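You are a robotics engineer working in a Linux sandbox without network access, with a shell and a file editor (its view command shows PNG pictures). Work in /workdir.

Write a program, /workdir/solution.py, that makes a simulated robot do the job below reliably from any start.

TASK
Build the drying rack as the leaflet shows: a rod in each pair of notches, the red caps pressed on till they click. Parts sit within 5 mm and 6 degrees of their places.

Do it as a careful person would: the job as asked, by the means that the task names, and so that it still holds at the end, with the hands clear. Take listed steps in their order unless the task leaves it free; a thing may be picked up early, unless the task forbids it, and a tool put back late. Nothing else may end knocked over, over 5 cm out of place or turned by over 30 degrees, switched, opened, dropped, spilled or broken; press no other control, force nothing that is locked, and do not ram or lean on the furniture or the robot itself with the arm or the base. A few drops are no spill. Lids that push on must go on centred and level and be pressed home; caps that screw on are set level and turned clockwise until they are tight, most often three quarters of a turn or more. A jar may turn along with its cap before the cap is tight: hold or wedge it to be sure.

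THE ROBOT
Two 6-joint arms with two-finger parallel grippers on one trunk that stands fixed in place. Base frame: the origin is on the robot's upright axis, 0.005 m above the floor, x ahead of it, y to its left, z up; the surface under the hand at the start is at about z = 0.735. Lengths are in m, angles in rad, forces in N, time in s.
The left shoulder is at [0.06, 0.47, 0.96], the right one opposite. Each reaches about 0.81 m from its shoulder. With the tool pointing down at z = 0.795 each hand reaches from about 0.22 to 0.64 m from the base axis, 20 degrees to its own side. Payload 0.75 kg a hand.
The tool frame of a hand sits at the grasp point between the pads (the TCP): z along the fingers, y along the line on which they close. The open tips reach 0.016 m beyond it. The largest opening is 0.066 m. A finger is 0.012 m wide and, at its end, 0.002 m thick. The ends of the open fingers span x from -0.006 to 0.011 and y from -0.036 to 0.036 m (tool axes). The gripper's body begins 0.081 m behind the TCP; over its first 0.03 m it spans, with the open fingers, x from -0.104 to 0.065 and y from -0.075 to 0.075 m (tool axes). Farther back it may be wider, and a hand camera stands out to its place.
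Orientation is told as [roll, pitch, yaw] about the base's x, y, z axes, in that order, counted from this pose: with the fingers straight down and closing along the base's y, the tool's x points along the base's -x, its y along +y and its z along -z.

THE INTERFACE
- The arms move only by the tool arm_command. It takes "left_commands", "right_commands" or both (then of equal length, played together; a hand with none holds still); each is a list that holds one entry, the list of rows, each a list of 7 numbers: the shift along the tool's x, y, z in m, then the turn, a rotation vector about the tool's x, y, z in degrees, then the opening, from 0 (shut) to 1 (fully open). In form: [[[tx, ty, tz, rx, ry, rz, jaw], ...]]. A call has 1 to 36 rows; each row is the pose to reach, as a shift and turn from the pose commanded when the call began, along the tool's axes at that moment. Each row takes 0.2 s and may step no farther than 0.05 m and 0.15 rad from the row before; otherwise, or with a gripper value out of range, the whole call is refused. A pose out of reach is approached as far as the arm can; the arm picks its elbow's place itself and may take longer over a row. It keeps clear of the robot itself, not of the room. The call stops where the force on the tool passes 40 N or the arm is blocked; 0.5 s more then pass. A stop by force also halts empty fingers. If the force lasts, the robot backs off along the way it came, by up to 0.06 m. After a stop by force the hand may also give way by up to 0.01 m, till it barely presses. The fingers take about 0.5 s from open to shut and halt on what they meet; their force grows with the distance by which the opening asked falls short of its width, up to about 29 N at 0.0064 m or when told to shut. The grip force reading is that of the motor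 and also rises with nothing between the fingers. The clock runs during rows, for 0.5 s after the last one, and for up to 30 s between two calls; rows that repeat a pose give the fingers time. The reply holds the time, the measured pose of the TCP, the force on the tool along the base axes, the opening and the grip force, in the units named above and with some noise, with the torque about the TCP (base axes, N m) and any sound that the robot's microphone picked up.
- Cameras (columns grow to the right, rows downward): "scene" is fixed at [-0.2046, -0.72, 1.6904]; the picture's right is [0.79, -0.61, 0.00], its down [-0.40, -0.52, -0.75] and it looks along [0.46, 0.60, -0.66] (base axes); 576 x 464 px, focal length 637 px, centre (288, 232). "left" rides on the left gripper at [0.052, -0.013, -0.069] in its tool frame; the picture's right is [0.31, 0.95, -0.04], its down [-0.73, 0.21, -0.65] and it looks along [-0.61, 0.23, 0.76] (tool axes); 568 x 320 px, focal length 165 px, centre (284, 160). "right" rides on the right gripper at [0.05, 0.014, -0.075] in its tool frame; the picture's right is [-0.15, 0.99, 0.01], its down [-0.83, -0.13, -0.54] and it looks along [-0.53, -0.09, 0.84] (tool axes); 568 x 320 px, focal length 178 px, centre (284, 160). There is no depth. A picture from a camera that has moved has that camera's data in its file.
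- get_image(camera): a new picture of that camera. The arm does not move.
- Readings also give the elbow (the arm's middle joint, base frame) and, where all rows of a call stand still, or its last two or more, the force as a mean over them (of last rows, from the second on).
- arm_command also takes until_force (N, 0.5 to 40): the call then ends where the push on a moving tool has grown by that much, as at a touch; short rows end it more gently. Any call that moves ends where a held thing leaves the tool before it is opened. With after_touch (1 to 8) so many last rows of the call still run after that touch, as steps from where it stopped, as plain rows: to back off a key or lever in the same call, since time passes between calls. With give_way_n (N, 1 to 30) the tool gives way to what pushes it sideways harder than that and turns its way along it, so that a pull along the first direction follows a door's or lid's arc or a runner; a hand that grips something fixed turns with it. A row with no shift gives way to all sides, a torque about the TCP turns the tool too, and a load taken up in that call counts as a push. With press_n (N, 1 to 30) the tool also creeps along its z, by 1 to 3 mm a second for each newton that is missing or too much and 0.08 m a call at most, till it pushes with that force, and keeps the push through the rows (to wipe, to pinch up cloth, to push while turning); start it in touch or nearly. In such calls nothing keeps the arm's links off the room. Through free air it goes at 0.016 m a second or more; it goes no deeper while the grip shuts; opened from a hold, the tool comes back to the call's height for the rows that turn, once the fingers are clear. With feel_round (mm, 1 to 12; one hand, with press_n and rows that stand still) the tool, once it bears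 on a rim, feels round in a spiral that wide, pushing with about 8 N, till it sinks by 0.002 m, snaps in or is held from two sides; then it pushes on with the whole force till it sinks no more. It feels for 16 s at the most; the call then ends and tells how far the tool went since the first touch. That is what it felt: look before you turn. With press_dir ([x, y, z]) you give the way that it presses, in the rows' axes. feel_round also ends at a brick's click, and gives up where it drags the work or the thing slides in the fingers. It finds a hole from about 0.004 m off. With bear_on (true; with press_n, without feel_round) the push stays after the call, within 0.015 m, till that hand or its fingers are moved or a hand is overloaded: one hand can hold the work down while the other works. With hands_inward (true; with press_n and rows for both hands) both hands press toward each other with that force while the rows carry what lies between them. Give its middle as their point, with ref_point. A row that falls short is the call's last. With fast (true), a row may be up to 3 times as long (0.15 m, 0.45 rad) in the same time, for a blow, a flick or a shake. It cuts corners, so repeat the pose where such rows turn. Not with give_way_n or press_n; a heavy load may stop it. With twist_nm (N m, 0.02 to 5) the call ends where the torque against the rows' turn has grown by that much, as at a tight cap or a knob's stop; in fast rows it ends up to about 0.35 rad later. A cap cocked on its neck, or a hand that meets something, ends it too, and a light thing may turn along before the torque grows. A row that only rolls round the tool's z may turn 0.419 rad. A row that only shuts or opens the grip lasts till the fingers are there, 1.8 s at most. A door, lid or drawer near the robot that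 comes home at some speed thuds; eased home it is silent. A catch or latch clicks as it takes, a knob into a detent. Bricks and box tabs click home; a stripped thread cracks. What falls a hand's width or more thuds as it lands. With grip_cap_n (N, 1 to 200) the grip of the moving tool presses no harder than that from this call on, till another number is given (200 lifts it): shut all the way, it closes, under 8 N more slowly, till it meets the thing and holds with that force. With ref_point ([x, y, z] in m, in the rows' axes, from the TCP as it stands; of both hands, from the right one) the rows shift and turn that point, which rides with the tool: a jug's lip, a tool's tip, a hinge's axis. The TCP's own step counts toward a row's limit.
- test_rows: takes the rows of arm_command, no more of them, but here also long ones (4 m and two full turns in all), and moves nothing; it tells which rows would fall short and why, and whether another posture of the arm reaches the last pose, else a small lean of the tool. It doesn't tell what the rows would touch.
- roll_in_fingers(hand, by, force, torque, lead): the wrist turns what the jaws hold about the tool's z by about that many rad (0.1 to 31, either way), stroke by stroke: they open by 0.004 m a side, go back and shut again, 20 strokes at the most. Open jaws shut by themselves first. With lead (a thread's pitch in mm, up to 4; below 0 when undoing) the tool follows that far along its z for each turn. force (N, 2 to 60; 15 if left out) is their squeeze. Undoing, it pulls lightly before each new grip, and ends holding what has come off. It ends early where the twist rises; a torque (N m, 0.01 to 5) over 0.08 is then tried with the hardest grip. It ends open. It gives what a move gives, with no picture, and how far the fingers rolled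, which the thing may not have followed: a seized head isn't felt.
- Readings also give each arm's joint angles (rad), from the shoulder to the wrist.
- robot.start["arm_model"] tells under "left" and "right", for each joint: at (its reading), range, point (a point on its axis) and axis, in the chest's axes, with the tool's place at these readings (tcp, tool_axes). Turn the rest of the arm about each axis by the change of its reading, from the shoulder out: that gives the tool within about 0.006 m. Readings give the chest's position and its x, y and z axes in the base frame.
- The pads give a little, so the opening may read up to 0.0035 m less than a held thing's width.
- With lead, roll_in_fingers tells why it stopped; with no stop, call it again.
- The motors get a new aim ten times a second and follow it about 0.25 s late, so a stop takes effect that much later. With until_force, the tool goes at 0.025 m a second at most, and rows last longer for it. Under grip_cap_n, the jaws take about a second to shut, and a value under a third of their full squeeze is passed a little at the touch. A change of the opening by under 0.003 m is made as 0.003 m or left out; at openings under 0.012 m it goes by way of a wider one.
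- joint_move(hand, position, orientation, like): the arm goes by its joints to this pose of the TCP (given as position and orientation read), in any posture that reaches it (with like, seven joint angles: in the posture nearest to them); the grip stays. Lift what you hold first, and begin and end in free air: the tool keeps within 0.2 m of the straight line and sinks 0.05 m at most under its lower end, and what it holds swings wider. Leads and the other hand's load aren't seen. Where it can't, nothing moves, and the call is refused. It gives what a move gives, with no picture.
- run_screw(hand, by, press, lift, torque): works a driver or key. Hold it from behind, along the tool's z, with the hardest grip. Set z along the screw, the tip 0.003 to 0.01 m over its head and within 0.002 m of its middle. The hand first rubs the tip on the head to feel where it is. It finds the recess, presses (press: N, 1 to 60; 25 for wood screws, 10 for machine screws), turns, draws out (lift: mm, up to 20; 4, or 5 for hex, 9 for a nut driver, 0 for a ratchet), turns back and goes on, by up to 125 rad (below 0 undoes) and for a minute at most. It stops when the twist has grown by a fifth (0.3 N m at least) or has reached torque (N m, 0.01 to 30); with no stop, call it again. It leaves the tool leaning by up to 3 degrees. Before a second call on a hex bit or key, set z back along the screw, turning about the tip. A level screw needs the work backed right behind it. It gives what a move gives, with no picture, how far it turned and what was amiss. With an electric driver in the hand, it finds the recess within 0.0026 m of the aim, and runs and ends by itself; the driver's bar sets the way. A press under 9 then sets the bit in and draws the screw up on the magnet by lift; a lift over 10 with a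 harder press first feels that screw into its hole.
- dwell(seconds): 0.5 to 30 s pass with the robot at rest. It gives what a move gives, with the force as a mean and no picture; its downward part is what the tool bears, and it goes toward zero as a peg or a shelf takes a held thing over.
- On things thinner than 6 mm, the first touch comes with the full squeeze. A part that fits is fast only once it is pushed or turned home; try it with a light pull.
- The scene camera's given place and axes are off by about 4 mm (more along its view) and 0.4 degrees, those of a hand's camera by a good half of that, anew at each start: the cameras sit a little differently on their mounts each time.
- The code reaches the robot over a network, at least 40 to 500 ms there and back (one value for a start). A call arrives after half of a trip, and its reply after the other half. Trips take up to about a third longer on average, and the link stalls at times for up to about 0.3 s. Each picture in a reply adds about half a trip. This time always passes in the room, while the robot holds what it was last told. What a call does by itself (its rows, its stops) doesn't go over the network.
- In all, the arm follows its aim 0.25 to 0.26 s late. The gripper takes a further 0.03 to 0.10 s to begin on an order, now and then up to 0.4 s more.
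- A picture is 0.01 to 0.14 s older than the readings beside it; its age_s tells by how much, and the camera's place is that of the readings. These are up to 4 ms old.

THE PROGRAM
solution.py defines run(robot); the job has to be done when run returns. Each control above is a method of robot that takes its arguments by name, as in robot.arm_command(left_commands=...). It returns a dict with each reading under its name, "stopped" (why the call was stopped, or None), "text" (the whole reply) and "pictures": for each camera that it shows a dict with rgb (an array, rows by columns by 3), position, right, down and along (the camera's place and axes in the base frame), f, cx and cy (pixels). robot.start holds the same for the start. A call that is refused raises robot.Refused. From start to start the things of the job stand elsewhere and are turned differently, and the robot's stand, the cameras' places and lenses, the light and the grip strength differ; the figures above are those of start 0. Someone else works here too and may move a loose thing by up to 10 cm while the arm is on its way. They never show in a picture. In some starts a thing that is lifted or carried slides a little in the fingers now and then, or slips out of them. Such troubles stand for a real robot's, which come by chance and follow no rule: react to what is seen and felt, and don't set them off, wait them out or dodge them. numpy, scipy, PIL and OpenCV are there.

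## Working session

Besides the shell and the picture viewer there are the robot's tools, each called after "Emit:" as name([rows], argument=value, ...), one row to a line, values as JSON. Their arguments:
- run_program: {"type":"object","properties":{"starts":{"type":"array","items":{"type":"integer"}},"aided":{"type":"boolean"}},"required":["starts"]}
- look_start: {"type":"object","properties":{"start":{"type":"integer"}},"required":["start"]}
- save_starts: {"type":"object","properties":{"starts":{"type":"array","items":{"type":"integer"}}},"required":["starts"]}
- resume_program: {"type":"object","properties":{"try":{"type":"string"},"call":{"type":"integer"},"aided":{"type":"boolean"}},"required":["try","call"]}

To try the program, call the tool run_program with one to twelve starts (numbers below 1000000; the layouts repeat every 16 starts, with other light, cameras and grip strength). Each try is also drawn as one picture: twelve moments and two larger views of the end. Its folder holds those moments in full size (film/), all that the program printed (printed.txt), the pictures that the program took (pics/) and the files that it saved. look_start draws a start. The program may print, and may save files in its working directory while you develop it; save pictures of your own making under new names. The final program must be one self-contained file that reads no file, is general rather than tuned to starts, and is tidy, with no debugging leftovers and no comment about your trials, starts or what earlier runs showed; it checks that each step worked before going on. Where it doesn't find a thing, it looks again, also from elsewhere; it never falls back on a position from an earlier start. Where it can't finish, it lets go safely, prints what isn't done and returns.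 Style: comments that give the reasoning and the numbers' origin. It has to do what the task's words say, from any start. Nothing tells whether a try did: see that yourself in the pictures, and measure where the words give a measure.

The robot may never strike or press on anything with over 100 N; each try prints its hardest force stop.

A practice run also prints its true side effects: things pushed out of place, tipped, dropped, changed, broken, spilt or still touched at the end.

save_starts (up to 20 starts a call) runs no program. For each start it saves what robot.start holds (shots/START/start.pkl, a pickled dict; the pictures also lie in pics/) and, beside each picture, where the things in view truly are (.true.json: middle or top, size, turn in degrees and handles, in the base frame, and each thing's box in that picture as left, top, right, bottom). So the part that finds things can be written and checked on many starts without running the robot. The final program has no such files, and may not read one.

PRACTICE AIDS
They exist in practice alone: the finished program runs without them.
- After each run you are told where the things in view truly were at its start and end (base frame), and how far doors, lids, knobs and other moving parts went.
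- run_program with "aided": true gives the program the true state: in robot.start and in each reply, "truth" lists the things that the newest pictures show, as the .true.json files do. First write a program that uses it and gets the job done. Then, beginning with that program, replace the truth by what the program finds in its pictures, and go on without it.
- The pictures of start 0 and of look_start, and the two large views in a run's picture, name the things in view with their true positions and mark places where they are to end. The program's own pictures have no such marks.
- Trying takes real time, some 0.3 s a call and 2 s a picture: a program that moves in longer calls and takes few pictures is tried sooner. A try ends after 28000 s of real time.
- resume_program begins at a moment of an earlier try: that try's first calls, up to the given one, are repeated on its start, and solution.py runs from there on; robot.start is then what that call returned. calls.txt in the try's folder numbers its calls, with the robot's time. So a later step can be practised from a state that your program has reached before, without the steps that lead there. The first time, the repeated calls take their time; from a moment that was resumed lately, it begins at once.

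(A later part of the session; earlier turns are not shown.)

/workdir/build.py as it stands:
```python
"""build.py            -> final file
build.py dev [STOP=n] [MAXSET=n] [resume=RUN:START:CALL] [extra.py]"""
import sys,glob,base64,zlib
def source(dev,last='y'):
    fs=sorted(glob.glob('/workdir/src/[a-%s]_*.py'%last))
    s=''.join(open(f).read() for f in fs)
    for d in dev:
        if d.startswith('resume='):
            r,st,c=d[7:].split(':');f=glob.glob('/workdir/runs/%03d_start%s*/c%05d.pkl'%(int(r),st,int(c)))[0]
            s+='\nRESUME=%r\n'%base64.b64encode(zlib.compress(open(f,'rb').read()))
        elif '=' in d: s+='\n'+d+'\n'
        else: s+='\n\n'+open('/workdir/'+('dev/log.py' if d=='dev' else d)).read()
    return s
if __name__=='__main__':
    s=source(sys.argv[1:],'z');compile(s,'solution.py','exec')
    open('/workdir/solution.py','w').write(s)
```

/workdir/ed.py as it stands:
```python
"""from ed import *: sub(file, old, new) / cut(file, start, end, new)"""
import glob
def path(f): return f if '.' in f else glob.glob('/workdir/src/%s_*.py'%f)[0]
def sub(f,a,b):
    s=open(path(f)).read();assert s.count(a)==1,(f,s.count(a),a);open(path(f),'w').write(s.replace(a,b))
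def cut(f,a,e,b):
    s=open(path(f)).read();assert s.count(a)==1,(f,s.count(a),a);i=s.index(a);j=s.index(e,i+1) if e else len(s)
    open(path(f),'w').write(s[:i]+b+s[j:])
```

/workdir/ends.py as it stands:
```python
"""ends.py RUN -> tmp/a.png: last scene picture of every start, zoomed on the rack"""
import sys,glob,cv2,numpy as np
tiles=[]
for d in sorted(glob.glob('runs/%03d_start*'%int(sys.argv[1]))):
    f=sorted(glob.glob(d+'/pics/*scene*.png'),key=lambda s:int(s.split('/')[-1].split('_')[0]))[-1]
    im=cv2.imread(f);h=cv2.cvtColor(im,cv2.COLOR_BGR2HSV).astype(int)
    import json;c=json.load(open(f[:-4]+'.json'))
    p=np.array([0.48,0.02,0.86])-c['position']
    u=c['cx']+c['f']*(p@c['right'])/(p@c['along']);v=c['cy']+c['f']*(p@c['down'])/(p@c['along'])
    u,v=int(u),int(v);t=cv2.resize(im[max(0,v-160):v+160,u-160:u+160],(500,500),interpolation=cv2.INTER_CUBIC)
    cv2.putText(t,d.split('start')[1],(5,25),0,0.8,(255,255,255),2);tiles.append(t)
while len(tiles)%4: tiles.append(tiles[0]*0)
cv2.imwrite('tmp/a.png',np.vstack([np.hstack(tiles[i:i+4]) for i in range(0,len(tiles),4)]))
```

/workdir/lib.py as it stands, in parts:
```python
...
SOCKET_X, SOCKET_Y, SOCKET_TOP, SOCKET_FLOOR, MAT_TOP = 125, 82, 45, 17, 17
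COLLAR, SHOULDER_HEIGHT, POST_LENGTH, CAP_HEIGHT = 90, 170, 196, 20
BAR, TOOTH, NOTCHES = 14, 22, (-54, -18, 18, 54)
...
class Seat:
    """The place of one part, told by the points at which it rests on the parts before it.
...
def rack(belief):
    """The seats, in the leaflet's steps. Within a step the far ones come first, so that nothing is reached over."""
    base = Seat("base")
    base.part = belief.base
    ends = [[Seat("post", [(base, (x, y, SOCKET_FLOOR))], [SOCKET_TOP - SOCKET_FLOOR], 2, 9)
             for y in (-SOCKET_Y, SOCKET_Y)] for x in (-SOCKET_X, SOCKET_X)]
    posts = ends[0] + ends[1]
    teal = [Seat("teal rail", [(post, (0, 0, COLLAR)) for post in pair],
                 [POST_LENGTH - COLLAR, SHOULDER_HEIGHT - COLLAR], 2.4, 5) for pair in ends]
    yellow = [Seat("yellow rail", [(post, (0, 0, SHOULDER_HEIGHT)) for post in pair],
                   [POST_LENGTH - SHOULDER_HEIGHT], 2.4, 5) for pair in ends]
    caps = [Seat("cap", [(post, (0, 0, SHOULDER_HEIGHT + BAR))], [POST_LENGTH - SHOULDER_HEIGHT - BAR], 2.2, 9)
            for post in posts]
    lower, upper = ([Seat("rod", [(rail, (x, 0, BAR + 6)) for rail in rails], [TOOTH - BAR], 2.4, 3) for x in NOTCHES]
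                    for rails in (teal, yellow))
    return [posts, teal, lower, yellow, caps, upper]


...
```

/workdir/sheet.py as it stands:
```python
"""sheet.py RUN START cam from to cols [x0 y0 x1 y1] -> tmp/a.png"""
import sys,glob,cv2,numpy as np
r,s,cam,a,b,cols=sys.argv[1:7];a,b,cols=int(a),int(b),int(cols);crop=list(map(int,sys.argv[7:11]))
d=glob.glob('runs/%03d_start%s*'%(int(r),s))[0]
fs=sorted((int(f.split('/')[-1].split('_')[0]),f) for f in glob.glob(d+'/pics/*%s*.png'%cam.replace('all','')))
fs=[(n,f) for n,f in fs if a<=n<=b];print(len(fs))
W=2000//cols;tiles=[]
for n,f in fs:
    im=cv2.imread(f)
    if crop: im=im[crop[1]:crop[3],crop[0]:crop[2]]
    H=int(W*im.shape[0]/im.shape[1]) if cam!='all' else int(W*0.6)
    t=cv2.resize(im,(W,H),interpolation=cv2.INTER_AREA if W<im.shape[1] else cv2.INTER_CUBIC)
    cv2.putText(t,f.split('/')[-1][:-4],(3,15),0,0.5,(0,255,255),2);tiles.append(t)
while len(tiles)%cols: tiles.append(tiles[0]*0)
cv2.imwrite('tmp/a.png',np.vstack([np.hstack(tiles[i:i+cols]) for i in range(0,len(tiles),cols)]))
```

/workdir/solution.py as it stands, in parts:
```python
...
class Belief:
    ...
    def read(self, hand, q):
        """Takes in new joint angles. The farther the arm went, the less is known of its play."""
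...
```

View /workdir/tmp/a.png

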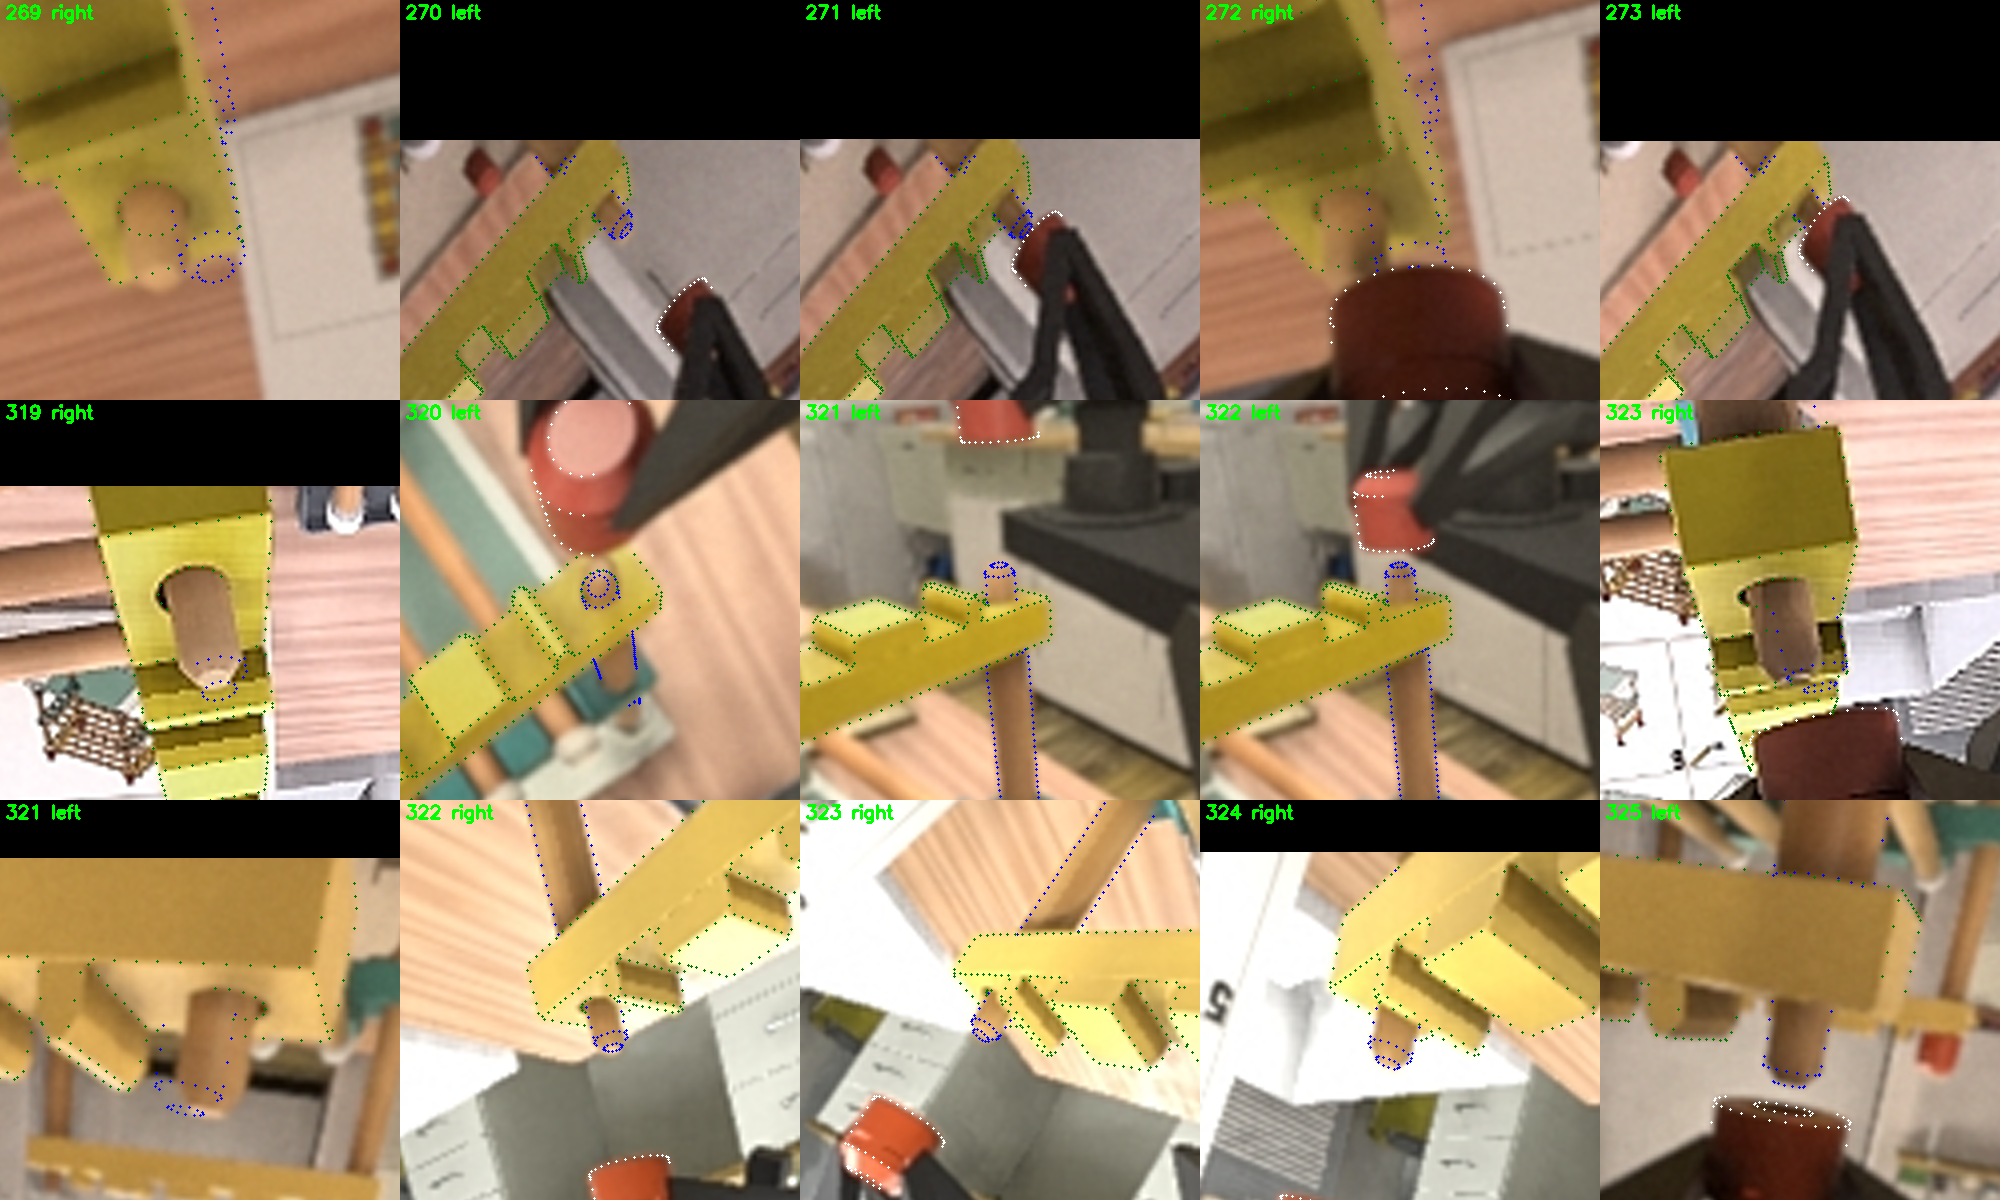

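```bash
cd /workdir && cat > e1.py <<'EOF'
from ed import *
sub('h','''    caps = [Seat("cap", [(post, (0, 0, SHOULDER_HEIGHT + BAR))], [POST_LENGTH - SHOULDER_HEIGHT - BAR], 2.2, 9)
            for post in posts]
''','''    # Of a post little more than its pin shows by now, so a cap is aimed by the hole that the pin stands in.
    caps = [Seat("cap", [(rail, (x, 0, BAR))], [POST_LENGTH - SHOULDER_HEIGHT - BAR], 2.2, 9)
            for rail in yellow for x in (-SOCKET_Y, SOCKET_Y)]
''')
EOF
python e1.py; ls runs/043_start227/pics | sort -n | grep png | sed -n 75,190p | sed 's/.png//; s/_left/l/; s/_right/r/; s/_scene/S/' | tr '\n' ' '; grep -B14 "SETBACK" runs/044_start227/log.txt | cut -c1-150 | tail -22
```

```text
255r 259r 268S 269r 271l 273l 276l 277r 293l 294r 299l 300r 301S 302l 303r 304S 306l 307l 308r 309S 310l 311r 312S 313l 314r 315S 319r 322r 330S 331r 333l 337l 352S 353l 356r 358r 360l 361r 363r 386l 387r 390r 395l 396r 397S 400l 402l 404l 406l 409S 411l 413l 416l 424S 425l 430r 435r 437r 439l 440r 442r 463l 464r 470l 471r 472S 476r 480r 487S 488r 492l 495l 500l 501r 503l 520l 521r 526l 527r 530l 532l 555l 556r 562l 563r 564S 565l 566r 567S 569l 570l 571r 572S 575l 581l 590S 591l 594r 601l 602r 604r 612l 613r 618l 619r 620S 624l 628l 635S 636l 638r 642l 643r 648r 659l 660r [ 619  1049]   measured rod14 h [-0.1 0.7] aside 1.9 turn 0.2 sd [0.3 0.4 0.5 0.2 0.4 0.6] 
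[ 619  1049] SEAT 10 yellow rail [50.4 3.5 94.5] base [487.1 -95.7 746.7] -96.9 scale 1.0585
[ 620  1066]    travel l stand_aside [54.0 59.4 98.5] q [0.2 0.5 1.1 0.0 1.5 -0.5] off 2.8
[ 620  1066]  TAKE right yell4 at[38  0 19] z[-0.3 -0.  -1. ] x[ 1.  -0.  -0.3] toolz [-0.0 -0.3 -1.0]
[ 621  1071]    travel r take [34.7 -34.8 83.4] q [0.5 0.2 2.1 -0.2 1.0 2.3] off 2.2
[ 622  1071]   see v198 right  yell4 0.87/991(1.4,0.6)
[ 624  1074]     step r z54.9 off [0.7 0.7 1.6 0.2 -0.7 -0.3]  F [0.7 0.7 0.6] o32.8
[ 625  1074]   see v199 right  yell4 0.86/1052(0.1,0.1)
[ 626  1076]     step r z55.7 off [-0.2 1.2 0.7 -0.2 0.2 0.3]  F [2.2 0.8 -2.6] o32.8
[ 627  1077]     step r z39.6 off [1.6 1.0 0.4 0.3 -0.0 0.3]  F [0.2 0.3 1.2] o32.8
[ 628  1078]     step r z34.3 off [0.0 -0.3 -0.1 -0.1 -0.0 -0.3]  F [-1.1 0.0 1.5] o32.8
[ 629  1079]   took o22.7 grip 29.4
[ 630  1081]     step r z57.4 off [1.1 -0.2 1.6 -0.2 0.2 0.1]  F [-0.2 -0.3 -1.1] o9.5
[ 631  1081] TEXT arm_command right joints allow a turn about the tool's z of: [0.698, -5.236] | stopped in row 1 (right hand): the held thing left th
[ 631  1081] SETBACK in step the right arm stopped: stopped in row 1 (right hand): the held thing left the tool; the commanded pose is now the measure
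```

```bash
cd /workdir && python sheet.py 43 227 all 386 425 5
```

```text
16
```

View /workdir/tmp/a.png

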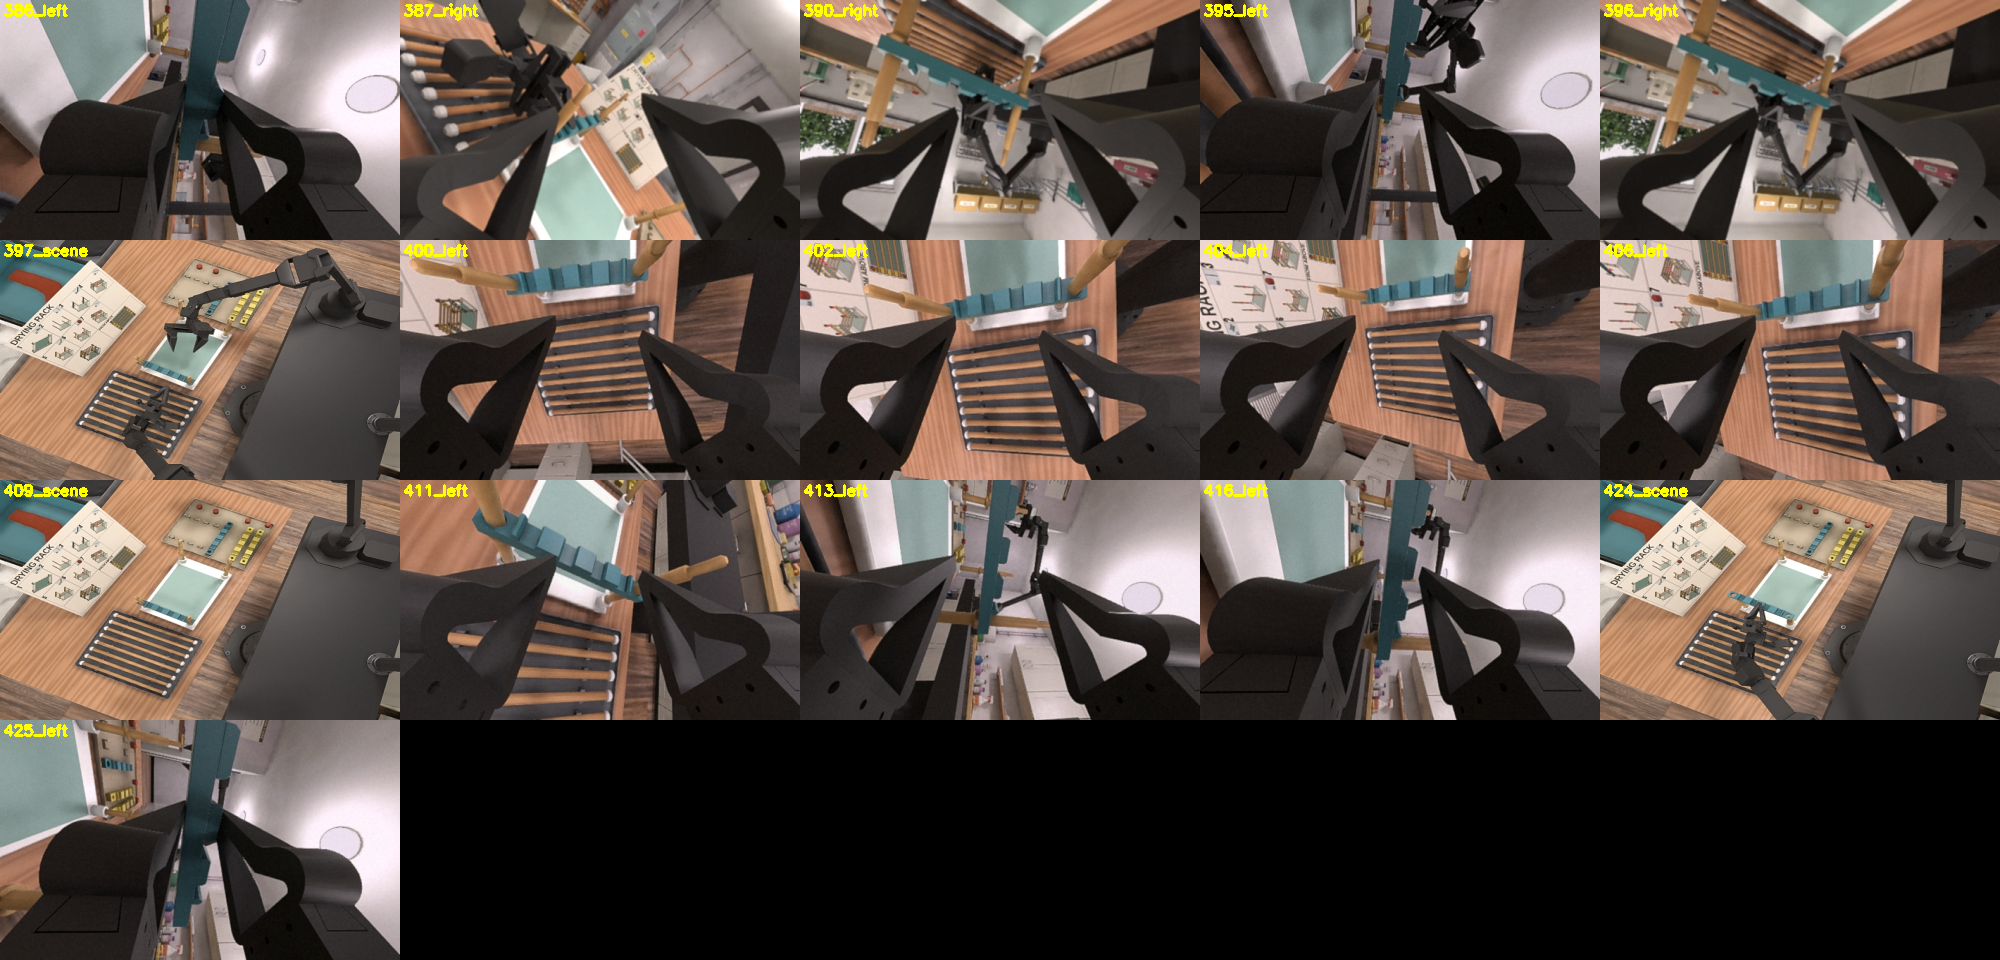

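```bash
cd /workdir && cat runs/03[1-3678]_*/printed.txt runs/04[2-4]_*/printed.txt | grep Setback | cut -c10-70 | sed 's/row [0-9]*/row/' | sort | uniq -c | sort -rn | head -24; ls -d runs/03[1-3678]_* runs/04[2-4]_* | wc -l; python build.py dev STOP=16
```

```text
     16 the fingers haven't closed squarely on the teal rail
     15 no way to bring the post to its place
     13 a teal rail had to be searched for
     12 no way to bring the cap to its place
     12 no hand gets at the cap
     10 the post isn't where it was seen
      7 the right arm stopped: stopped in row (right hand): the hel
      6 the base was moved meanwhile
      5 the cap isn't where it was seen
      4 the cap doesn't go in
      3 something is in the way of the right hand
      3 no free way for the left arm
      3 a cap had to be searched for
      2 the fingers haven't closed squarely on the rod
      2 something is in the way of the left hand
      1 the yellow rail isn't where it was seen
      1 the teal rail isn't home
      1 the teal rail doesn't go in
      1 the rod isn't where it was seen
      1 the right arm stopped: stopped in row (right hand): the he
      1 the fingers haven't closed squarely on the post
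      1 the fingers don't get round the yellow rail
      1 the fingers don't get round the post
      1 the cap isn't where it should be
47
```

Emit:
run_program(starts=[227,205,230,231])

```text
start 227: the program ran to its end; ended at 1693 s after 992 calls; force stops 0; side effects: none; picture: runs/045_start227/film.png
truly, at the start (base frame, m): drying rack base middle [0.481, -0.098, 0.772], turned -97.0 degrees; wooden rack post middle [0.631, -0.426, 0.769], turned 174.0 degrees; wooden rack post middle [0.591, -0.422, 0.769], turned 174.0 degrees; wooden rack post middle [0.551, -0.417, 0.769], turned 174.0 degrees; wooden rack post middle [0.511, -0.413, 0.769], turned 174.0 degrees; teal notched rail middle [0.467, -0.405, 0.765], turned 174.0 degrees; teal notched rail middle [0.424, -0.4, 0.765], turned -6.0 degrees; wooden drying rod middle [0.536, 0.343, 0.768], turned 86.0 degrees; wooden drying rod middle [0.534, 0.309, 0.768], turned -94.0 degrees; wooden drying rod middle [0.532, 0.275, 0.768], turned -94.0 degrees; wooden drying rod middle [0.529, 0.241, 0.768], turned -94.0 degrees; yellow notched rail middle [0.337, -0.403, 0.765], turned 178.0 degrees; yellow notched rail middle [0.38, -0.404, 0.765], turned -4.0 degrees; wooden drying rod middle [0.527, 0.208, 0.768], turned -94.0 degrees; wooden drying rod middle [0.525, 0.174, 0.768], turned -94.0 degrees; wooden drying rod middle [0.522, 0.14, 0.768], turned -94.0 degrees
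truly, at the end (base frame, m): drying rack base middle [0.481, -0.098, 0.772], turned -97.0 degrees; wooden rack post middle [0.38, -0.218, 0.87], turned 110.0 degrees; wooden rack post middle [0.551, -0.24, 0.87], turned -41.0 degrees; teal notched rail middle [0.465, -0.229, 0.873], turned -97.0 degrees; teal notched rail middle [0.498, 0.033, 0.873], turned -97.0 degrees; wooden drying rod middle [0.538, -0.104, 0.882], turned -7.0 degrees; wooden drying rod middle [0.5, -0.1, 0.882], turned 173.0 degrees; wooden drying rod middle [0.462, -0.096, 0.882], turned 173.0 degrees; wooden drying rod middle [0.425, -0.09, 0.882], turned 173.0 degrees; yellow notched rail middle [0.498, 0.033, 0.958], turned 83.0 degrees; yellow notched rail middle [0.466, -0.228, 0.958], turned -97.0 degrees; wooden drying rod middle [0.527, 0.209, 0.768], turned -94.0 degrees; wooden drying rod middle [0.525, 0.175, 0.768], turned -94.0 degrees; wooden drying rod middle [0.522, 0.141, 0.768], turned -94.0 degrees; wooden drying rod middle [0.52, 0.107, 0.768], turned -94.0 degrees; red post cap middle [0.38, -0.217, 0.972], turned 4.0 degrees
Not done: 4 of the 8 rods.
done 16
calls 992 t 1692.0 wall 2439 cpu 258 pics 284 MB 559

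start 205: the program ran to its end; ended at 1423 s after 1048 calls; force stops 0; side effects: none; picture: runs/045_start205/film.png
truly, at the start (base frame, m): drying rack base middle [0.566, 0.029, 0.769], turned -71.0 degrees; wooden rack post middle [0.733, -0.234, 0.767], turned -171.0 degrees; wooden rack post middle [0.697, -0.24, 0.767], turned -171.0 degrees; wooden rack post middle [0.66, -0.246, 0.767], turned -171.0 degrees; wooden rack post middle [0.623, -0.253, 0.767], turned -171.0 degrees; teal notched rail middle [0.541, -0.274, 0.763], turned 6.0 degrees; teal notched rail middle [0.5, -0.261, 0.763], turned -173.0 degrees; wooden drying rod middle [0.442, 0.447, 0.766], turned -71.0 degrees; wooden drying rod middle [0.453, 0.418, 0.766], turned -71.0 degrees; wooden drying rod middle [0.463, 0.388, 0.766], turned -71.0 degrees; wooden drying rod middle [0.473, 0.359, 0.766], turned -71.0 degrees; yellow notched rail middle [0.463, -0.276, 0.763], turned -171.0 degrees; yellow notched rail middle [0.582, -0.256, 0.763], turned 9.0 degrees; wooden drying rod middle [0.484, 0.329, 0.766], turned -71.0 degrees; wooden drying rod middle [0.494, 0.299, 0.766], turned -71.0 degrees; wooden drying rod middle [0.504, 0.27, 0.766], turned -71.0 degrees
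truly, at the end (base frame, m): drying rack base middle [0.566, 0.029, 0.769], turned -71.0 degrees; wooden rack post middle [0.45, 0.119, 0.86], turned -28.0 degrees; wooden rack post middle [0.529, -0.112, 0.86], turned -54.0 degrees; wooden rack post middle [0.602, 0.171, 0.86], turned 87.0 degrees; teal notched rail middle [0.526, 0.144, 0.863], turned -71.0 degrees; teal notched rail middle [0.606, -0.086, 0.863], turned 109.0 degrees; wooden drying rod middle [0.616, 0.045, 0.872], turned 19.0 degrees; wooden drying rod middle [0.583, 0.033, 0.872], turned -161.0 degrees; wooden drying rod middle [0.55, 0.022, 0.872], turned -161.0 degrees; wooden drying rod middle [0.517, 0.011, 0.872], turned 19.0 degrees; yellow notched rail middle [0.605, -0.086, 0.941], turned 109.0 degrees; yellow notched rail middle [0.526, 0.145, 0.941], turned 109.0 degrees; wooden drying rod middle [0.484, 0.329, 0.766], turned -71.0 degrees; wooden drying rod middle [0.494, 0.299, 0.766], turned -71.0 degrees; wooden drying rod middle [0.504, 0.27, 0.766], turned -71.0 degrees; wooden drying rod middle [0.515, 0.24, 0.766], turned -71.0 degrees
Not done: 4 of the 8 rods.
done 16
calls 1048 t 1422.6 wall 2078 cpu 230 pics 311 MB 579

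start 230: the program ran to its end; ended at 1842 s after 974 calls; force stops 0; side effects: none; picture: runs/045_start230/film.png
truly, at the start (base frame, m): drying rack base middle [0.505, -0.047, 0.769], turned -105.0 degrees; wooden rack post middle [0.567, -0.392, 0.766], turned 166.0 degrees; wooden rack post middle [0.533, -0.383, 0.766], turned 166.0 degrees; wooden rack post middle [0.498, -0.374, 0.766], turned 166.0 degrees; wooden rack post middle [0.464, -0.365, 0.766], turned 166.0 degrees; teal notched rail middle [0.426, -0.352, 0.762], turned 166.0 degrees; teal notched rail middle [0.356, -0.333, 0.762], turned 166.0 degrees; wooden drying rod middle [0.576, 0.363, 0.765], turned 82.0 degrees; wooden drying rod middle [0.572, 0.333, 0.765], turned -98.0 degrees; wooden drying rod middle [0.567, 0.303, 0.765], turned -98.0 degrees; wooden drying rod middle [0.563, 0.273, 0.765], turned -98.0 degrees; yellow notched rail middle [0.314, -0.324, 0.762], turned 169.0 degrees; yellow notched rail middle [0.388, -0.343, 0.762], turned 166.0 degrees; wooden drying rod middle [0.558, 0.244, 0.765], turned -98.0 degrees; wooden drying rod middle [0.554, 0.214, 0.765], turned -98.0 degrees; wooden drying rod middle [0.55, 0.184, 0.765], turned -98.0 degrees
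truly, at the end (base frame, m): drying rack base middle [0.505, -0.047, 0.769], turned -105.0 degrees; wooden rack post middle [0.401, -0.141, 0.855], turned 114.0 degrees; wooden rack post middle [0.461, 0.086, 0.855], turned 79.0 degrees; wooden rack post middle [0.55, -0.18, 0.855], turned 83.0 degrees; wooden rack post middle [0.609, 0.047, 0.855], turned 51.0 degrees; teal notched rail middle [0.476, -0.161, 0.858], turned 75.0 degrees; teal notched rail middle [0.535, 0.066, 0.858], turned 75.0 degrees; wooden drying rod middle [0.555, -0.06, 0.867], turned -15.0 degrees; wooden drying rod middle [0.522, -0.052, 0.867], turned 165.0 degrees; wooden drying rod middle [0.489, -0.044, 0.867], turned 165.0 degrees; wooden drying rod middle [0.457, -0.034, 0.867], turned 165.0 degrees; yellow notched rail middle [0.535, 0.067, 0.933], turned 75.0 degrees; yellow notched rail middle [0.475, -0.16, 0.933], turned -105.0 degrees; wooden drying rod middle [0.558, 0.244, 0.765], turned -98.0 degrees; wooden drying rod middle [0.554, 0.214, 0.765], turned -98.0 degrees; wooden drying rod middle [0.55, 0.184, 0.765], turned -98.0 degrees
Not done: 4 of the 8 rods.
done 16
calls 974 t 1840.7 wall 2621 cpu 237 pics 296 MB 575

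start 231: the program ran to its end; ended at 1897 s after 970 calls; force stops 0; side effects: none; picture: runs/045_start231/film.png
truly, at the start (base frame, m): drying rack base middle [0.478, -0.004, 0.755], turned -70.0 degrees; wooden rack post middle [0.698, -0.284, 0.752], turned 2.0 degrees; wooden rack post middle [0.662, -0.285, 0.752], turned 2.0 degrees; wooden rack post middle [0.626, -0.286, 0.752], turned 2.0 degrees; wooden rack post middle [0.589, -0.287, 0.752], turned 2.0 degrees; teal notched rail middle [0.432, -0.289, 0.748], turned -179.0 degrees; teal notched rail middle [0.472, -0.287, 0.748], turned -178.0 degrees; wooden drying rod middle [0.393, 0.407, 0.751], turned 102.0 degrees; wooden drying rod middle [0.4, 0.377, 0.751], turned -78.0 degrees; wooden drying rod middle [0.407, 0.347, 0.751], turned -78.0 degrees; wooden drying rod middle [0.413, 0.317, 0.751], turned -78.0 degrees; yellow notched rail middle [0.55, -0.294, 0.748], turned 179.0 degrees; yellow notched rail middle [0.511, -0.286, 0.748], turned -178.0 degrees; wooden drying rod middle [0.42, 0.287, 0.751], turned -78.0 degrees; wooden drying rod middle [0.426, 0.257, 0.751], turned -78.0 degrees; wooden drying rod middle [0.433, 0.228, 0.751], turned -78.0 degrees
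truly, at the end (base frame, m): drying rack base middle [0.478, -0.004, 0.755], turned -70.0 degrees; wooden rack post middle [0.363, 0.08, 0.843], turned 93.0 degrees; wooden rack post middle [0.446, -0.143, 0.843], turned 116.0 degrees; teal notched rail middle [0.519, -0.116, 0.846], turned 110.0 degrees; teal notched rail middle [0.437, 0.107, 0.846], turned 110.0 degrees; wooden drying rod middle [0.527, 0.014, 0.854], turned 20.0 degrees; wooden drying rod middle [0.494, 0.001, 0.854], turned -160.0 degrees; wooden drying rod middle [0.463, -0.011, 0.854], turned 20.0 degrees; wooden drying rod middle [0.43, -0.022, 0.854], turned 20.0 degrees; yellow notched rail middle [0.436, 0.108, 0.922], turned 110.0 degrees; yellow notched rail middle [0.519, -0.116, 0.922], turned -69.0 degrees; wooden drying rod middle [0.42, 0.287, 0.751], turned -78.0 degrees; wooden drying rod middle [0.426, 0.257, 0.751], turned -78.0 degrees; wooden drying rod middle [0.433, 0.228, 0.751], turned -78.0 degrees; wooden drying rod middle [0.44, 0.198, 0.751], turned -78.0 degrees; red post cap middle [0.363, 0.08, 0.935], turned 29.0 degrees
Not done: 4 of the 8 rods.
done 16
calls 970 t 1895.6 wall 2635 cpu 264 pics 284 MB 558
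```

```bash
cd /workdir && python build.py && awk 'length>120' solution.py | wc -l && wc -l solution.py && python -c "import ast;ast.parse(open('solution.py').read())" && grep -n -i "STOP\b\|truth\|open(\|imwrite\|pickle" solution.py | head -20; ls runs | tail -5
```

```text
0
2327 solution.py
1759:            for stop in stops:
1760:                self.onward[stop] = 1 + min((at[stop][hand] + self.to_go[hand]).min() for hand in HANDS)
2176:        # So it may stop over on the teeth of the upper rails.
044_start227
045_start205
045_start227
045_start230
045_start231
```

Emit:
run_program(starts=[232,233,234,235,236,237])

```text
start 232: the program ran to its end; ended at 1878 s after 1240 calls; force stops 0; side effects: none; picture: runs/046_start232/film.png
truly, at the start (base frame, m): drying rack base middle [0.561, -0.143, 0.764], turned -122.0 degrees; wooden rack post middle [0.591, -0.473, 0.762], turned 165.0 degrees; wooden rack post middle [0.556, -0.464, 0.762], turned 165.0 degrees; wooden rack post middle [0.521, -0.455, 0.762], turned 165.0 degrees; wooden rack post middle [0.485, -0.446, 0.762], turned 165.0 degrees; teal notched rail middle [0.323, -0.404, 0.758], turned -16.0 degrees; teal notched rail middle [0.371, -0.413, 0.758], turned 165.0 degrees; wooden drying rod middle [0.591, 0.287, 0.761], turned 82.0 degrees; wooden drying rod middle [0.587, 0.257, 0.761], turned -98.0 degrees; wooden drying rod middle [0.583, 0.226, 0.761], turned -98.0 degrees; wooden drying rod middle [0.578, 0.196, 0.761], turned -98.0 degrees; yellow notched rail middle [0.447, -0.433, 0.758], turned -15.0 degrees; yellow notched rail middle [0.409, -0.423, 0.758], turned 165.0 degrees; wooden drying rod middle [0.574, 0.165, 0.761], turned -98.0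 degrees; wooden drying rod middle [0.57, 0.135, 0.761], turned -98.0 degrees; wooden drying rod middle [0.566, 0.105, 0.761], turned -98.0 degrees
truly, at the end (base frame, m): drying rack base middle [0.488, -0.159, 0.764], turned -121.0 degrees; wooden rack post middle [0.359, -0.221, 0.853], turned -58.0 degrees; wooden rack post middle [0.483, -0.016, 0.853], turned 1.0 degrees; wooden rack post middle [0.493, -0.302, 0.853], turned -54.0 degrees; wooden rack post middle [0.618, -0.098, 0.853], turned -7.0 degrees; teal notched rail middle [0.55, -0.057, 0.856], turned 59.0 degrees; teal notched rail middle [0.426, -0.262, 0.856], turned -121.0 degrees; wooden drying rod middle [0.532, -0.187, 0.865], turned 149.0 degrees; wooden drying rod middle [0.502, -0.169, 0.865], turned 149.0 degrees; wooden drying rod middle [0.473, -0.15, 0.865], turned 149.0 degrees; wooden drying rod middle [0.443, -0.133, 0.865], turned 149.0 degrees; yellow notched rail middle [0.426, -0.262, 0.933], turned -121.0 degrees; yellow notched rail middle [0.551, -0.057, 0.933], turned -121.0 degrees; wooden drying rod middle [0.533, -0.185, 0.941], turned -31.0 degrees; wooden drying rod middle [0.503, -0.168, 0.941], turned -31.0 degrees; wooden drying rod middle [0.473, -0.151, 0.941], turned -31.0 degrees
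Setback: the base was moved meanwhile
The rack is built, and all caps have clicked.

start 233: the program ran to its end; ended at 1653 s after 1183 calls; force stops 0; side effects: none; picture: runs/046_start233/film.png
truly, at the start (base frame, m): drying rack base middle [0.49, 0.055, 0.755], turned -79.0 degrees; wooden rack post middle [0.632, -0.288, 0.752], turned 164.0 degrees; wooden rack post middle [0.597, -0.278, 0.752], turned 164.0 degrees; wooden rack post middle [0.562, -0.269, 0.752], turned 164.0 degrees; wooden rack post middle [0.526, -0.259, 0.752], turned 164.0 degrees; teal notched rail middle [0.45, -0.235, 0.748], turned -16.0 degrees; teal notched rail middle [0.412, -0.224, 0.748], turned 164.0 degrees; wooden drying rod middle [0.468, 0.459, 0.751], turned 91.0 degrees; wooden drying rod middle [0.468, 0.429, 0.751], turned -89.0 degrees; wooden drying rod middle [0.469, 0.398, 0.751], turned -89.0 degrees; wooden drying rod middle [0.469, 0.367, 0.751], turned -89.0 degrees; yellow notched rail middle [0.488, -0.245, 0.748], turned -16.0 degrees; yellow notched rail middle [0.38, -0.205, 0.748], turned 163.0 degrees; wooden drying rod middle [0.47, 0.337, 0.751], turned -89.0 degrees; wooden drying rod middle [0.47, 0.306, 0.751], turned -89.0 degrees; wooden drying rod middle [0.471, 0.275, 0.751], turned -89.0 degrees
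truly, at the end (base frame, m): drying rack base middle [0.49, 0.055, 0.755], turned -79.0 degrees; wooden rack post middle [0.39, 0.158, 0.843], turned 32.0 degrees; wooden rack post middle [0.436, -0.077, 0.843], turned 5.0 degrees; wooden rack post middle [0.544, 0.188, 0.843], turned -169.0 degrees; wooden rack post middle [0.59, -0.047, 0.843], turned 64.0 degrees; teal notched rail middle [0.468, 0.173, 0.846], turned -79.0 degrees; teal notched rail middle [0.513, -0.062, 0.846], turned -79.0 degrees; wooden drying rod middle [0.541, 0.065, 0.855], turned 11.0 degrees; wooden drying rod middle [0.507, 0.058, 0.855], turned -169.0 degrees; wooden drying rod middle [0.474, 0.05, 0.855], turned -169.0 degrees; wooden drying rod middle [0.44, 0.045, 0.855], turned -169.0 degrees; yellow notched rail middle [0.468, 0.173, 0.923], turned -79.0 degrees; yellow notched rail middle [0.514, -0.062, 0.923], turned 101.0 degrees; wooden drying rod middle [0.541, 0.065, 0.931], turned -169.0 degrees; wooden drying rod middle [0.507, 0.059, 0.931], turned -169.0 degrees; wooden drying rod middle [0.474, 0.052, 0.931], turned 11.0 degrees
The rack is built, and all caps have clicked.

start 234: the program ran to its end; ended at 1757 s after 1340 calls; force stops 0; side effects: none; picture: runs/046_start234/film.png
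truly, at the start (base frame, m): drying rack base middle [0.526, 0.051, 0.753], turned -66.0 degrees; wooden rack post middle [0.699, -0.231, 0.751], turned -161.0 degrees; wooden rack post middle [0.664, -0.244, 0.751], turned -161.0 degrees; wooden rack post middle [0.629, -0.256, 0.751], turned -161.0 degrees; wooden rack post middle [0.593, -0.269, 0.751], turned -161.0 degrees; teal notched rail middle [0.514, -0.293, 0.747], turned -161.0 degrees; teal notched rail middle [0.433, -0.333, 0.747], turned 21.0 degrees; wooden drying rod middle [0.396, 0.453, 0.75], turned 103.0 degrees; wooden drying rod middle [0.403, 0.422, 0.75], turned -77.0 degrees; wooden drying rod middle [0.411, 0.391, 0.75], turned -77.0 degrees; wooden drying rod middle [0.418, 0.36, 0.75], turned -77.0 degrees; yellow notched rail middle [0.476, -0.306, 0.747], turned 19.0 degrees; yellow notched rail middle [0.559, -0.288, 0.747], turned -162.0 degrees; wooden drying rod middle [0.425, 0.33, 0.75], turned -77.0 degrees; wooden drying rod middle [0.433, 0.299, 0.75], turned -77.0 degrees; wooden drying rod middle [0.44, 0.268, 0.75], turned -77.0 degrees
truly, at the end (base frame, m): drying rack base middle [0.526, 0.051, 0.753], turned -66.0 degrees; wooden rack post middle [0.401, 0.13, 0.845], turned 45.0 degrees; wooden rack post middle [0.503, -0.095, 0.845], turned 62.0 degrees; wooden rack post middle [0.651, -0.028, 0.845], turned 52.0 degrees; teal notched rail middle [0.476, 0.163, 0.848], turned 114.0 degrees; teal notched rail middle [0.577, -0.061, 0.848], turned -66.0 degrees; wooden drying rod middle [0.575, 0.073, 0.857], turned -156.0 degrees; wooden drying rod middle [0.542, 0.06, 0.857], turned -156.0 degrees; wooden drying rod middle [0.51, 0.045, 0.857], turned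 -156.0 degrees; wooden drying rod middle [0.478, 0.029, 0.857], turned 24.0 degrees; yellow notched rail middle [0.577, -0.062, 0.927], turned 114.0 degrees; yellow notched rail middle [0.475, 0.163, 0.927], turned 114.0 degrees; wooden drying rod middle [0.574, 0.073, 0.936], turned -156.0 degrees; wooden drying rod middle [0.543, 0.058, 0.936], turned -156.0 degrees; wooden drying rod middle [0.51, 0.043, 0.936], turned -156.0 degrees; wooden drying rod middle [0.479, 0.027, 0.936], turned -156.0 degrees
Setback: no way to bring the post to its place
Setback: something is in the way of the right hand
The rack is built, and all caps have clicked.

start 235: the program ran to its end; ended at 2020 s after 1164 calls; force stops 0; side effects: none; picture: runs/046_start235/film.png
truly, at the start (base frame, m): drying rack base middle [0.46, 0.0, 0.77], turned -75.0 degrees; wooden rack post middle [0.624, -0.241, 0.768], turned -157.0 degrees; wooden rack post middle [0.591, -0.256, 0.768], turned -157.0 degrees; wooden rack post middle [0.559, -0.27, 0.768], turned -157.0 degrees; wooden rack post middle [0.526, -0.284, 0.768], turned -157.0 degrees; teal notched rail middle [0.381, -0.343, 0.764], turned -157.0 degrees; teal notched rail middle [0.452, -0.312, 0.764], turned 23.0 degrees; wooden drying rod middle [0.363, 0.415, 0.767], turned -84.0 degrees; wooden drying rod middle [0.366, 0.385, 0.767], turned -84.0 degrees; wooden drying rod middle [0.369, 0.355, 0.767], turned -84.0 degrees; wooden drying rod middle [0.372, 0.325, 0.767], turned -84.0 degrees; yellow notched rail middle [0.488, -0.297, 0.764], turned -157.0 degrees; yellow notched rail middle [0.42, -0.334, 0.764], turned 26.0 degrees; wooden drying rod middle [0.376, 0.295, 0.767],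 turned -84.0 degrees; wooden drying rod middle [0.379, 0.265, 0.767], turned -84.0 degrees; wooden drying rod middle [0.382, 0.235, 0.767], turned -84.0 degrees
truly, at the end (base frame, m): drying rack base middle [0.46, 0.0, 0.77], turned -75.0 degrees; wooden rack post middle [0.355, 0.094, 0.857], turned 25.0 degrees; wooden rack post middle [0.505, 0.133, 0.857], turned 63.0 degrees; teal notched rail middle [0.49, -0.114, 0.86], turned 105.0 degrees; teal notched rail middle [0.431, 0.113, 0.86], turned -75.0 degrees; wooden drying rod middle [0.511, 0.011, 0.869], turned 15.0 degrees; wooden drying rod middle [0.477, 0.003, 0.869], turned 15.0 degrees; wooden drying rod middle [0.445, -0.006, 0.869], turned -165.0 degrees; wooden drying rod middle [0.412, -0.014, 0.869], turned -165.0 degrees; yellow notched rail middle [0.43, 0.114, 0.936], turned 105.0 degrees; yellow notched rail middle [0.49, -0.114, 0.936], turned -75.0 degrees; wooden drying rod middle [0.51, 0.014, 0.944], turned -165.0 degrees; wooden drying rod middle [0.476, 0.005, 0.944], turned -165.0 degrees; wooden drying rod middle [0.444, -0.005, 0.944], turned -165.0 degrees; wooden drying rod middle [0.411, -0.012, 0.944], turned 15.0 degrees; red post cap middle [0.356, 0.094, 0.948], turned 102.0 degrees
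The rack is built, and all caps have clicked.

start 236: the program ran to its end; ended at 1952 s after 1288 calls; force stops 0; side effects: none; picture: runs/046_start236/film.png
truly, at the start (base frame, m): drying rack base middle [0.524, 0.003, 0.765], turned -98.0 degrees; wooden rack post middle [0.649, -0.287, 0.762], turned 177.0 degrees; wooden rack post middle [0.611, -0.285, 0.762], turned 177.0 degrees; wooden rack post middle [0.574, -0.283, 0.762], turned 177.0 degrees; wooden rack post middle [0.536, -0.281, 0.762], turned 177.0 degrees; teal notched rail middle [0.494, -0.276, 0.758], turned 177.0 degrees; teal notched rail middle [0.453, -0.274, 0.758], turned 0.0 degrees; wooden drying rod middle [0.56, 0.441, 0.761], turned 86.0 degrees; wooden drying rod middle [0.558, 0.409, 0.761], turned -94.0 degrees; wooden drying rod middle [0.556, 0.377, 0.761], turned -94.0 degrees; wooden drying rod middle [0.553, 0.346, 0.761], turned -94.0 degrees; yellow notched rail middle [0.371, -0.269, 0.758], turned -5.0 degrees; yellow notched rail middle [0.412, -0.272, 0.758], turned 177.0 degrees; wooden drying rod middle [0.551, 0.314, 0.761], turned -94.0 degrees; wooden drying rod middle [0.549, 0.282, 0.761], turned -94.0 degrees; wooden drying rod middle [0.546, 0.25, 0.761], turned -94.0 degrees
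truly, at the end (base frame, m): drying rack base middle [0.524, 0.003, 0.765], turned -98.0 degrees; wooden rack post middle [0.426, -0.108, 0.857], turned 81.0 degrees; wooden rack post middle [0.461, 0.138, 0.857], turned 65.0 degrees; wooden rack post middle [0.587, -0.131, 0.857], turned 68.0 degrees; teal notched rail middle [0.506, -0.12, 0.86], turned 82.0 degrees; teal notched rail middle [0.543, 0.126, 0.86], turned 82.0 degrees; wooden drying rod middle [0.472, 0.01, 0.949], turned -8.0 degrees; wooden drying rod middle [0.578, -0.004, 0.949], turned 172.0 degrees; wooden drying rod middle [0.507, 0.004, 0.869], turned 172.0 degrees; wooden drying rod middle [0.578, -0.004, 0.869], turned -8.0 degrees; yellow notched rail middle [0.542, 0.126, 0.94], turned 82.0 degrees; yellow notched rail middle [0.507, -0.119, 0.94], turned 82.0 degrees; wooden drying rod middle [0.542, 0.001, 0.869], turned -9.0 degrees; wooden drying rod middle [0.471, 0.009, 0.869], turned 172.0 degrees; wooden drying rod middle [0.542, 0.001, 0.949], turned -8.0 degrees; wooden drying rod middle [0.507, 0.007, 0.949], turned -8.0 degrees
Setback: no way to bring the rod to its place
Setback: no way to bring the rod to its place
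The rack is built, and all caps have clicked.

start 237: the program ran to its end; ended at 1674 s after 1256 calls; force stops 0; side effects: none; picture: runs/046_start237/film.png
truly, at the start (base frame, m): drying rack base middle [0.566, 0.029, 0.769], turned -71.0 degrees; wooden rack post middle [0.733, -0.234, 0.767], turned -171.0 degrees; wooden rack post middle [0.697, -0.24, 0.767], turned -171.0 degrees; wooden rack post middle [0.66, -0.246, 0.767], turned -171.0 degrees; wooden rack post middle [0.623, -0.253, 0.767], turned -171.0 degrees; teal notched rail middle [0.541, -0.274, 0.763], turned 6.0 degrees; teal notched rail middle [0.5, -0.261, 0.763], turned -173.0 degrees; wooden drying rod middle [0.442, 0.447, 0.766], turned -71.0 degrees; wooden drying rod middle [0.453, 0.418, 0.766], turned -71.0 degrees; wooden drying rod middle [0.463, 0.388, 0.766], turned -71.0 degrees; wooden drying rod middle [0.473, 0.359, 0.766], turned -71.0 degrees; yellow notched rail middle [0.463, -0.276, 0.763], turned -171.0 degrees; yellow notched rail middle [0.582, -0.256, 0.763], turned 9.0 degrees; wooden drying rod middle [0.484, 0.329, 0.766], turned -71.0 degrees; wooden drying rod middle [0.494, 0.299, 0.766], turned -71.0 degrees; wooden drying rod middle [0.504, 0.27, 0.766], turned -71.0 degrees
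truly, at the end (base frame, m): drying rack base middle [0.566, 0.029, 0.769], turned -71.0 degrees; wooden rack post middle [0.45, 0.119, 0.86], turned -15.0 degrees; wooden rack post middle [0.53, -0.112, 0.86], turned -54.0 degrees; wooden rack post middle [0.602, 0.171, 0.86], turned 63.0 degrees; wooden rack post middle [0.681, -0.06, 0.86], turned 1.0 degrees; teal notched rail middle [0.527, 0.145, 0.863], turned -71.0 degrees; teal notched rail middle [0.605, -0.086, 0.863], turned 109.0 degrees; wooden drying rod middle [0.616, 0.046, 0.872], turned 19.0 degrees; wooden drying rod middle [0.583, 0.034, 0.872], turned -161.0 degrees; wooden drying rod middle [0.549, 0.024, 0.872], turned -161.0 degrees; wooden drying rod middle [0.516, 0.013, 0.872], turned 19.0 degrees; yellow notched rail middle [0.605, -0.087, 0.941], turned 109.0 degrees; yellow notched rail middle [0.526, 0.145, 0.941], turned -71.0 degrees; wooden drying rod middle [0.616, 0.046, 0.95], turned -161.0 degrees; wooden drying rod middle [0.583, 0.035, 0.95], turned -161.0 degrees; wooden drying rod middle [0.549, 0.023, 0.95], turned 19.0 degrees
Setback: no way to bring the post to its place
The rack is built, and all caps have clicked.
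```

```bash
cd /workdir && OMP_NUM_THREADS=1 python ends.py 46 && cp solution.py tmp/final_046.py
```

```text
(no output)
```

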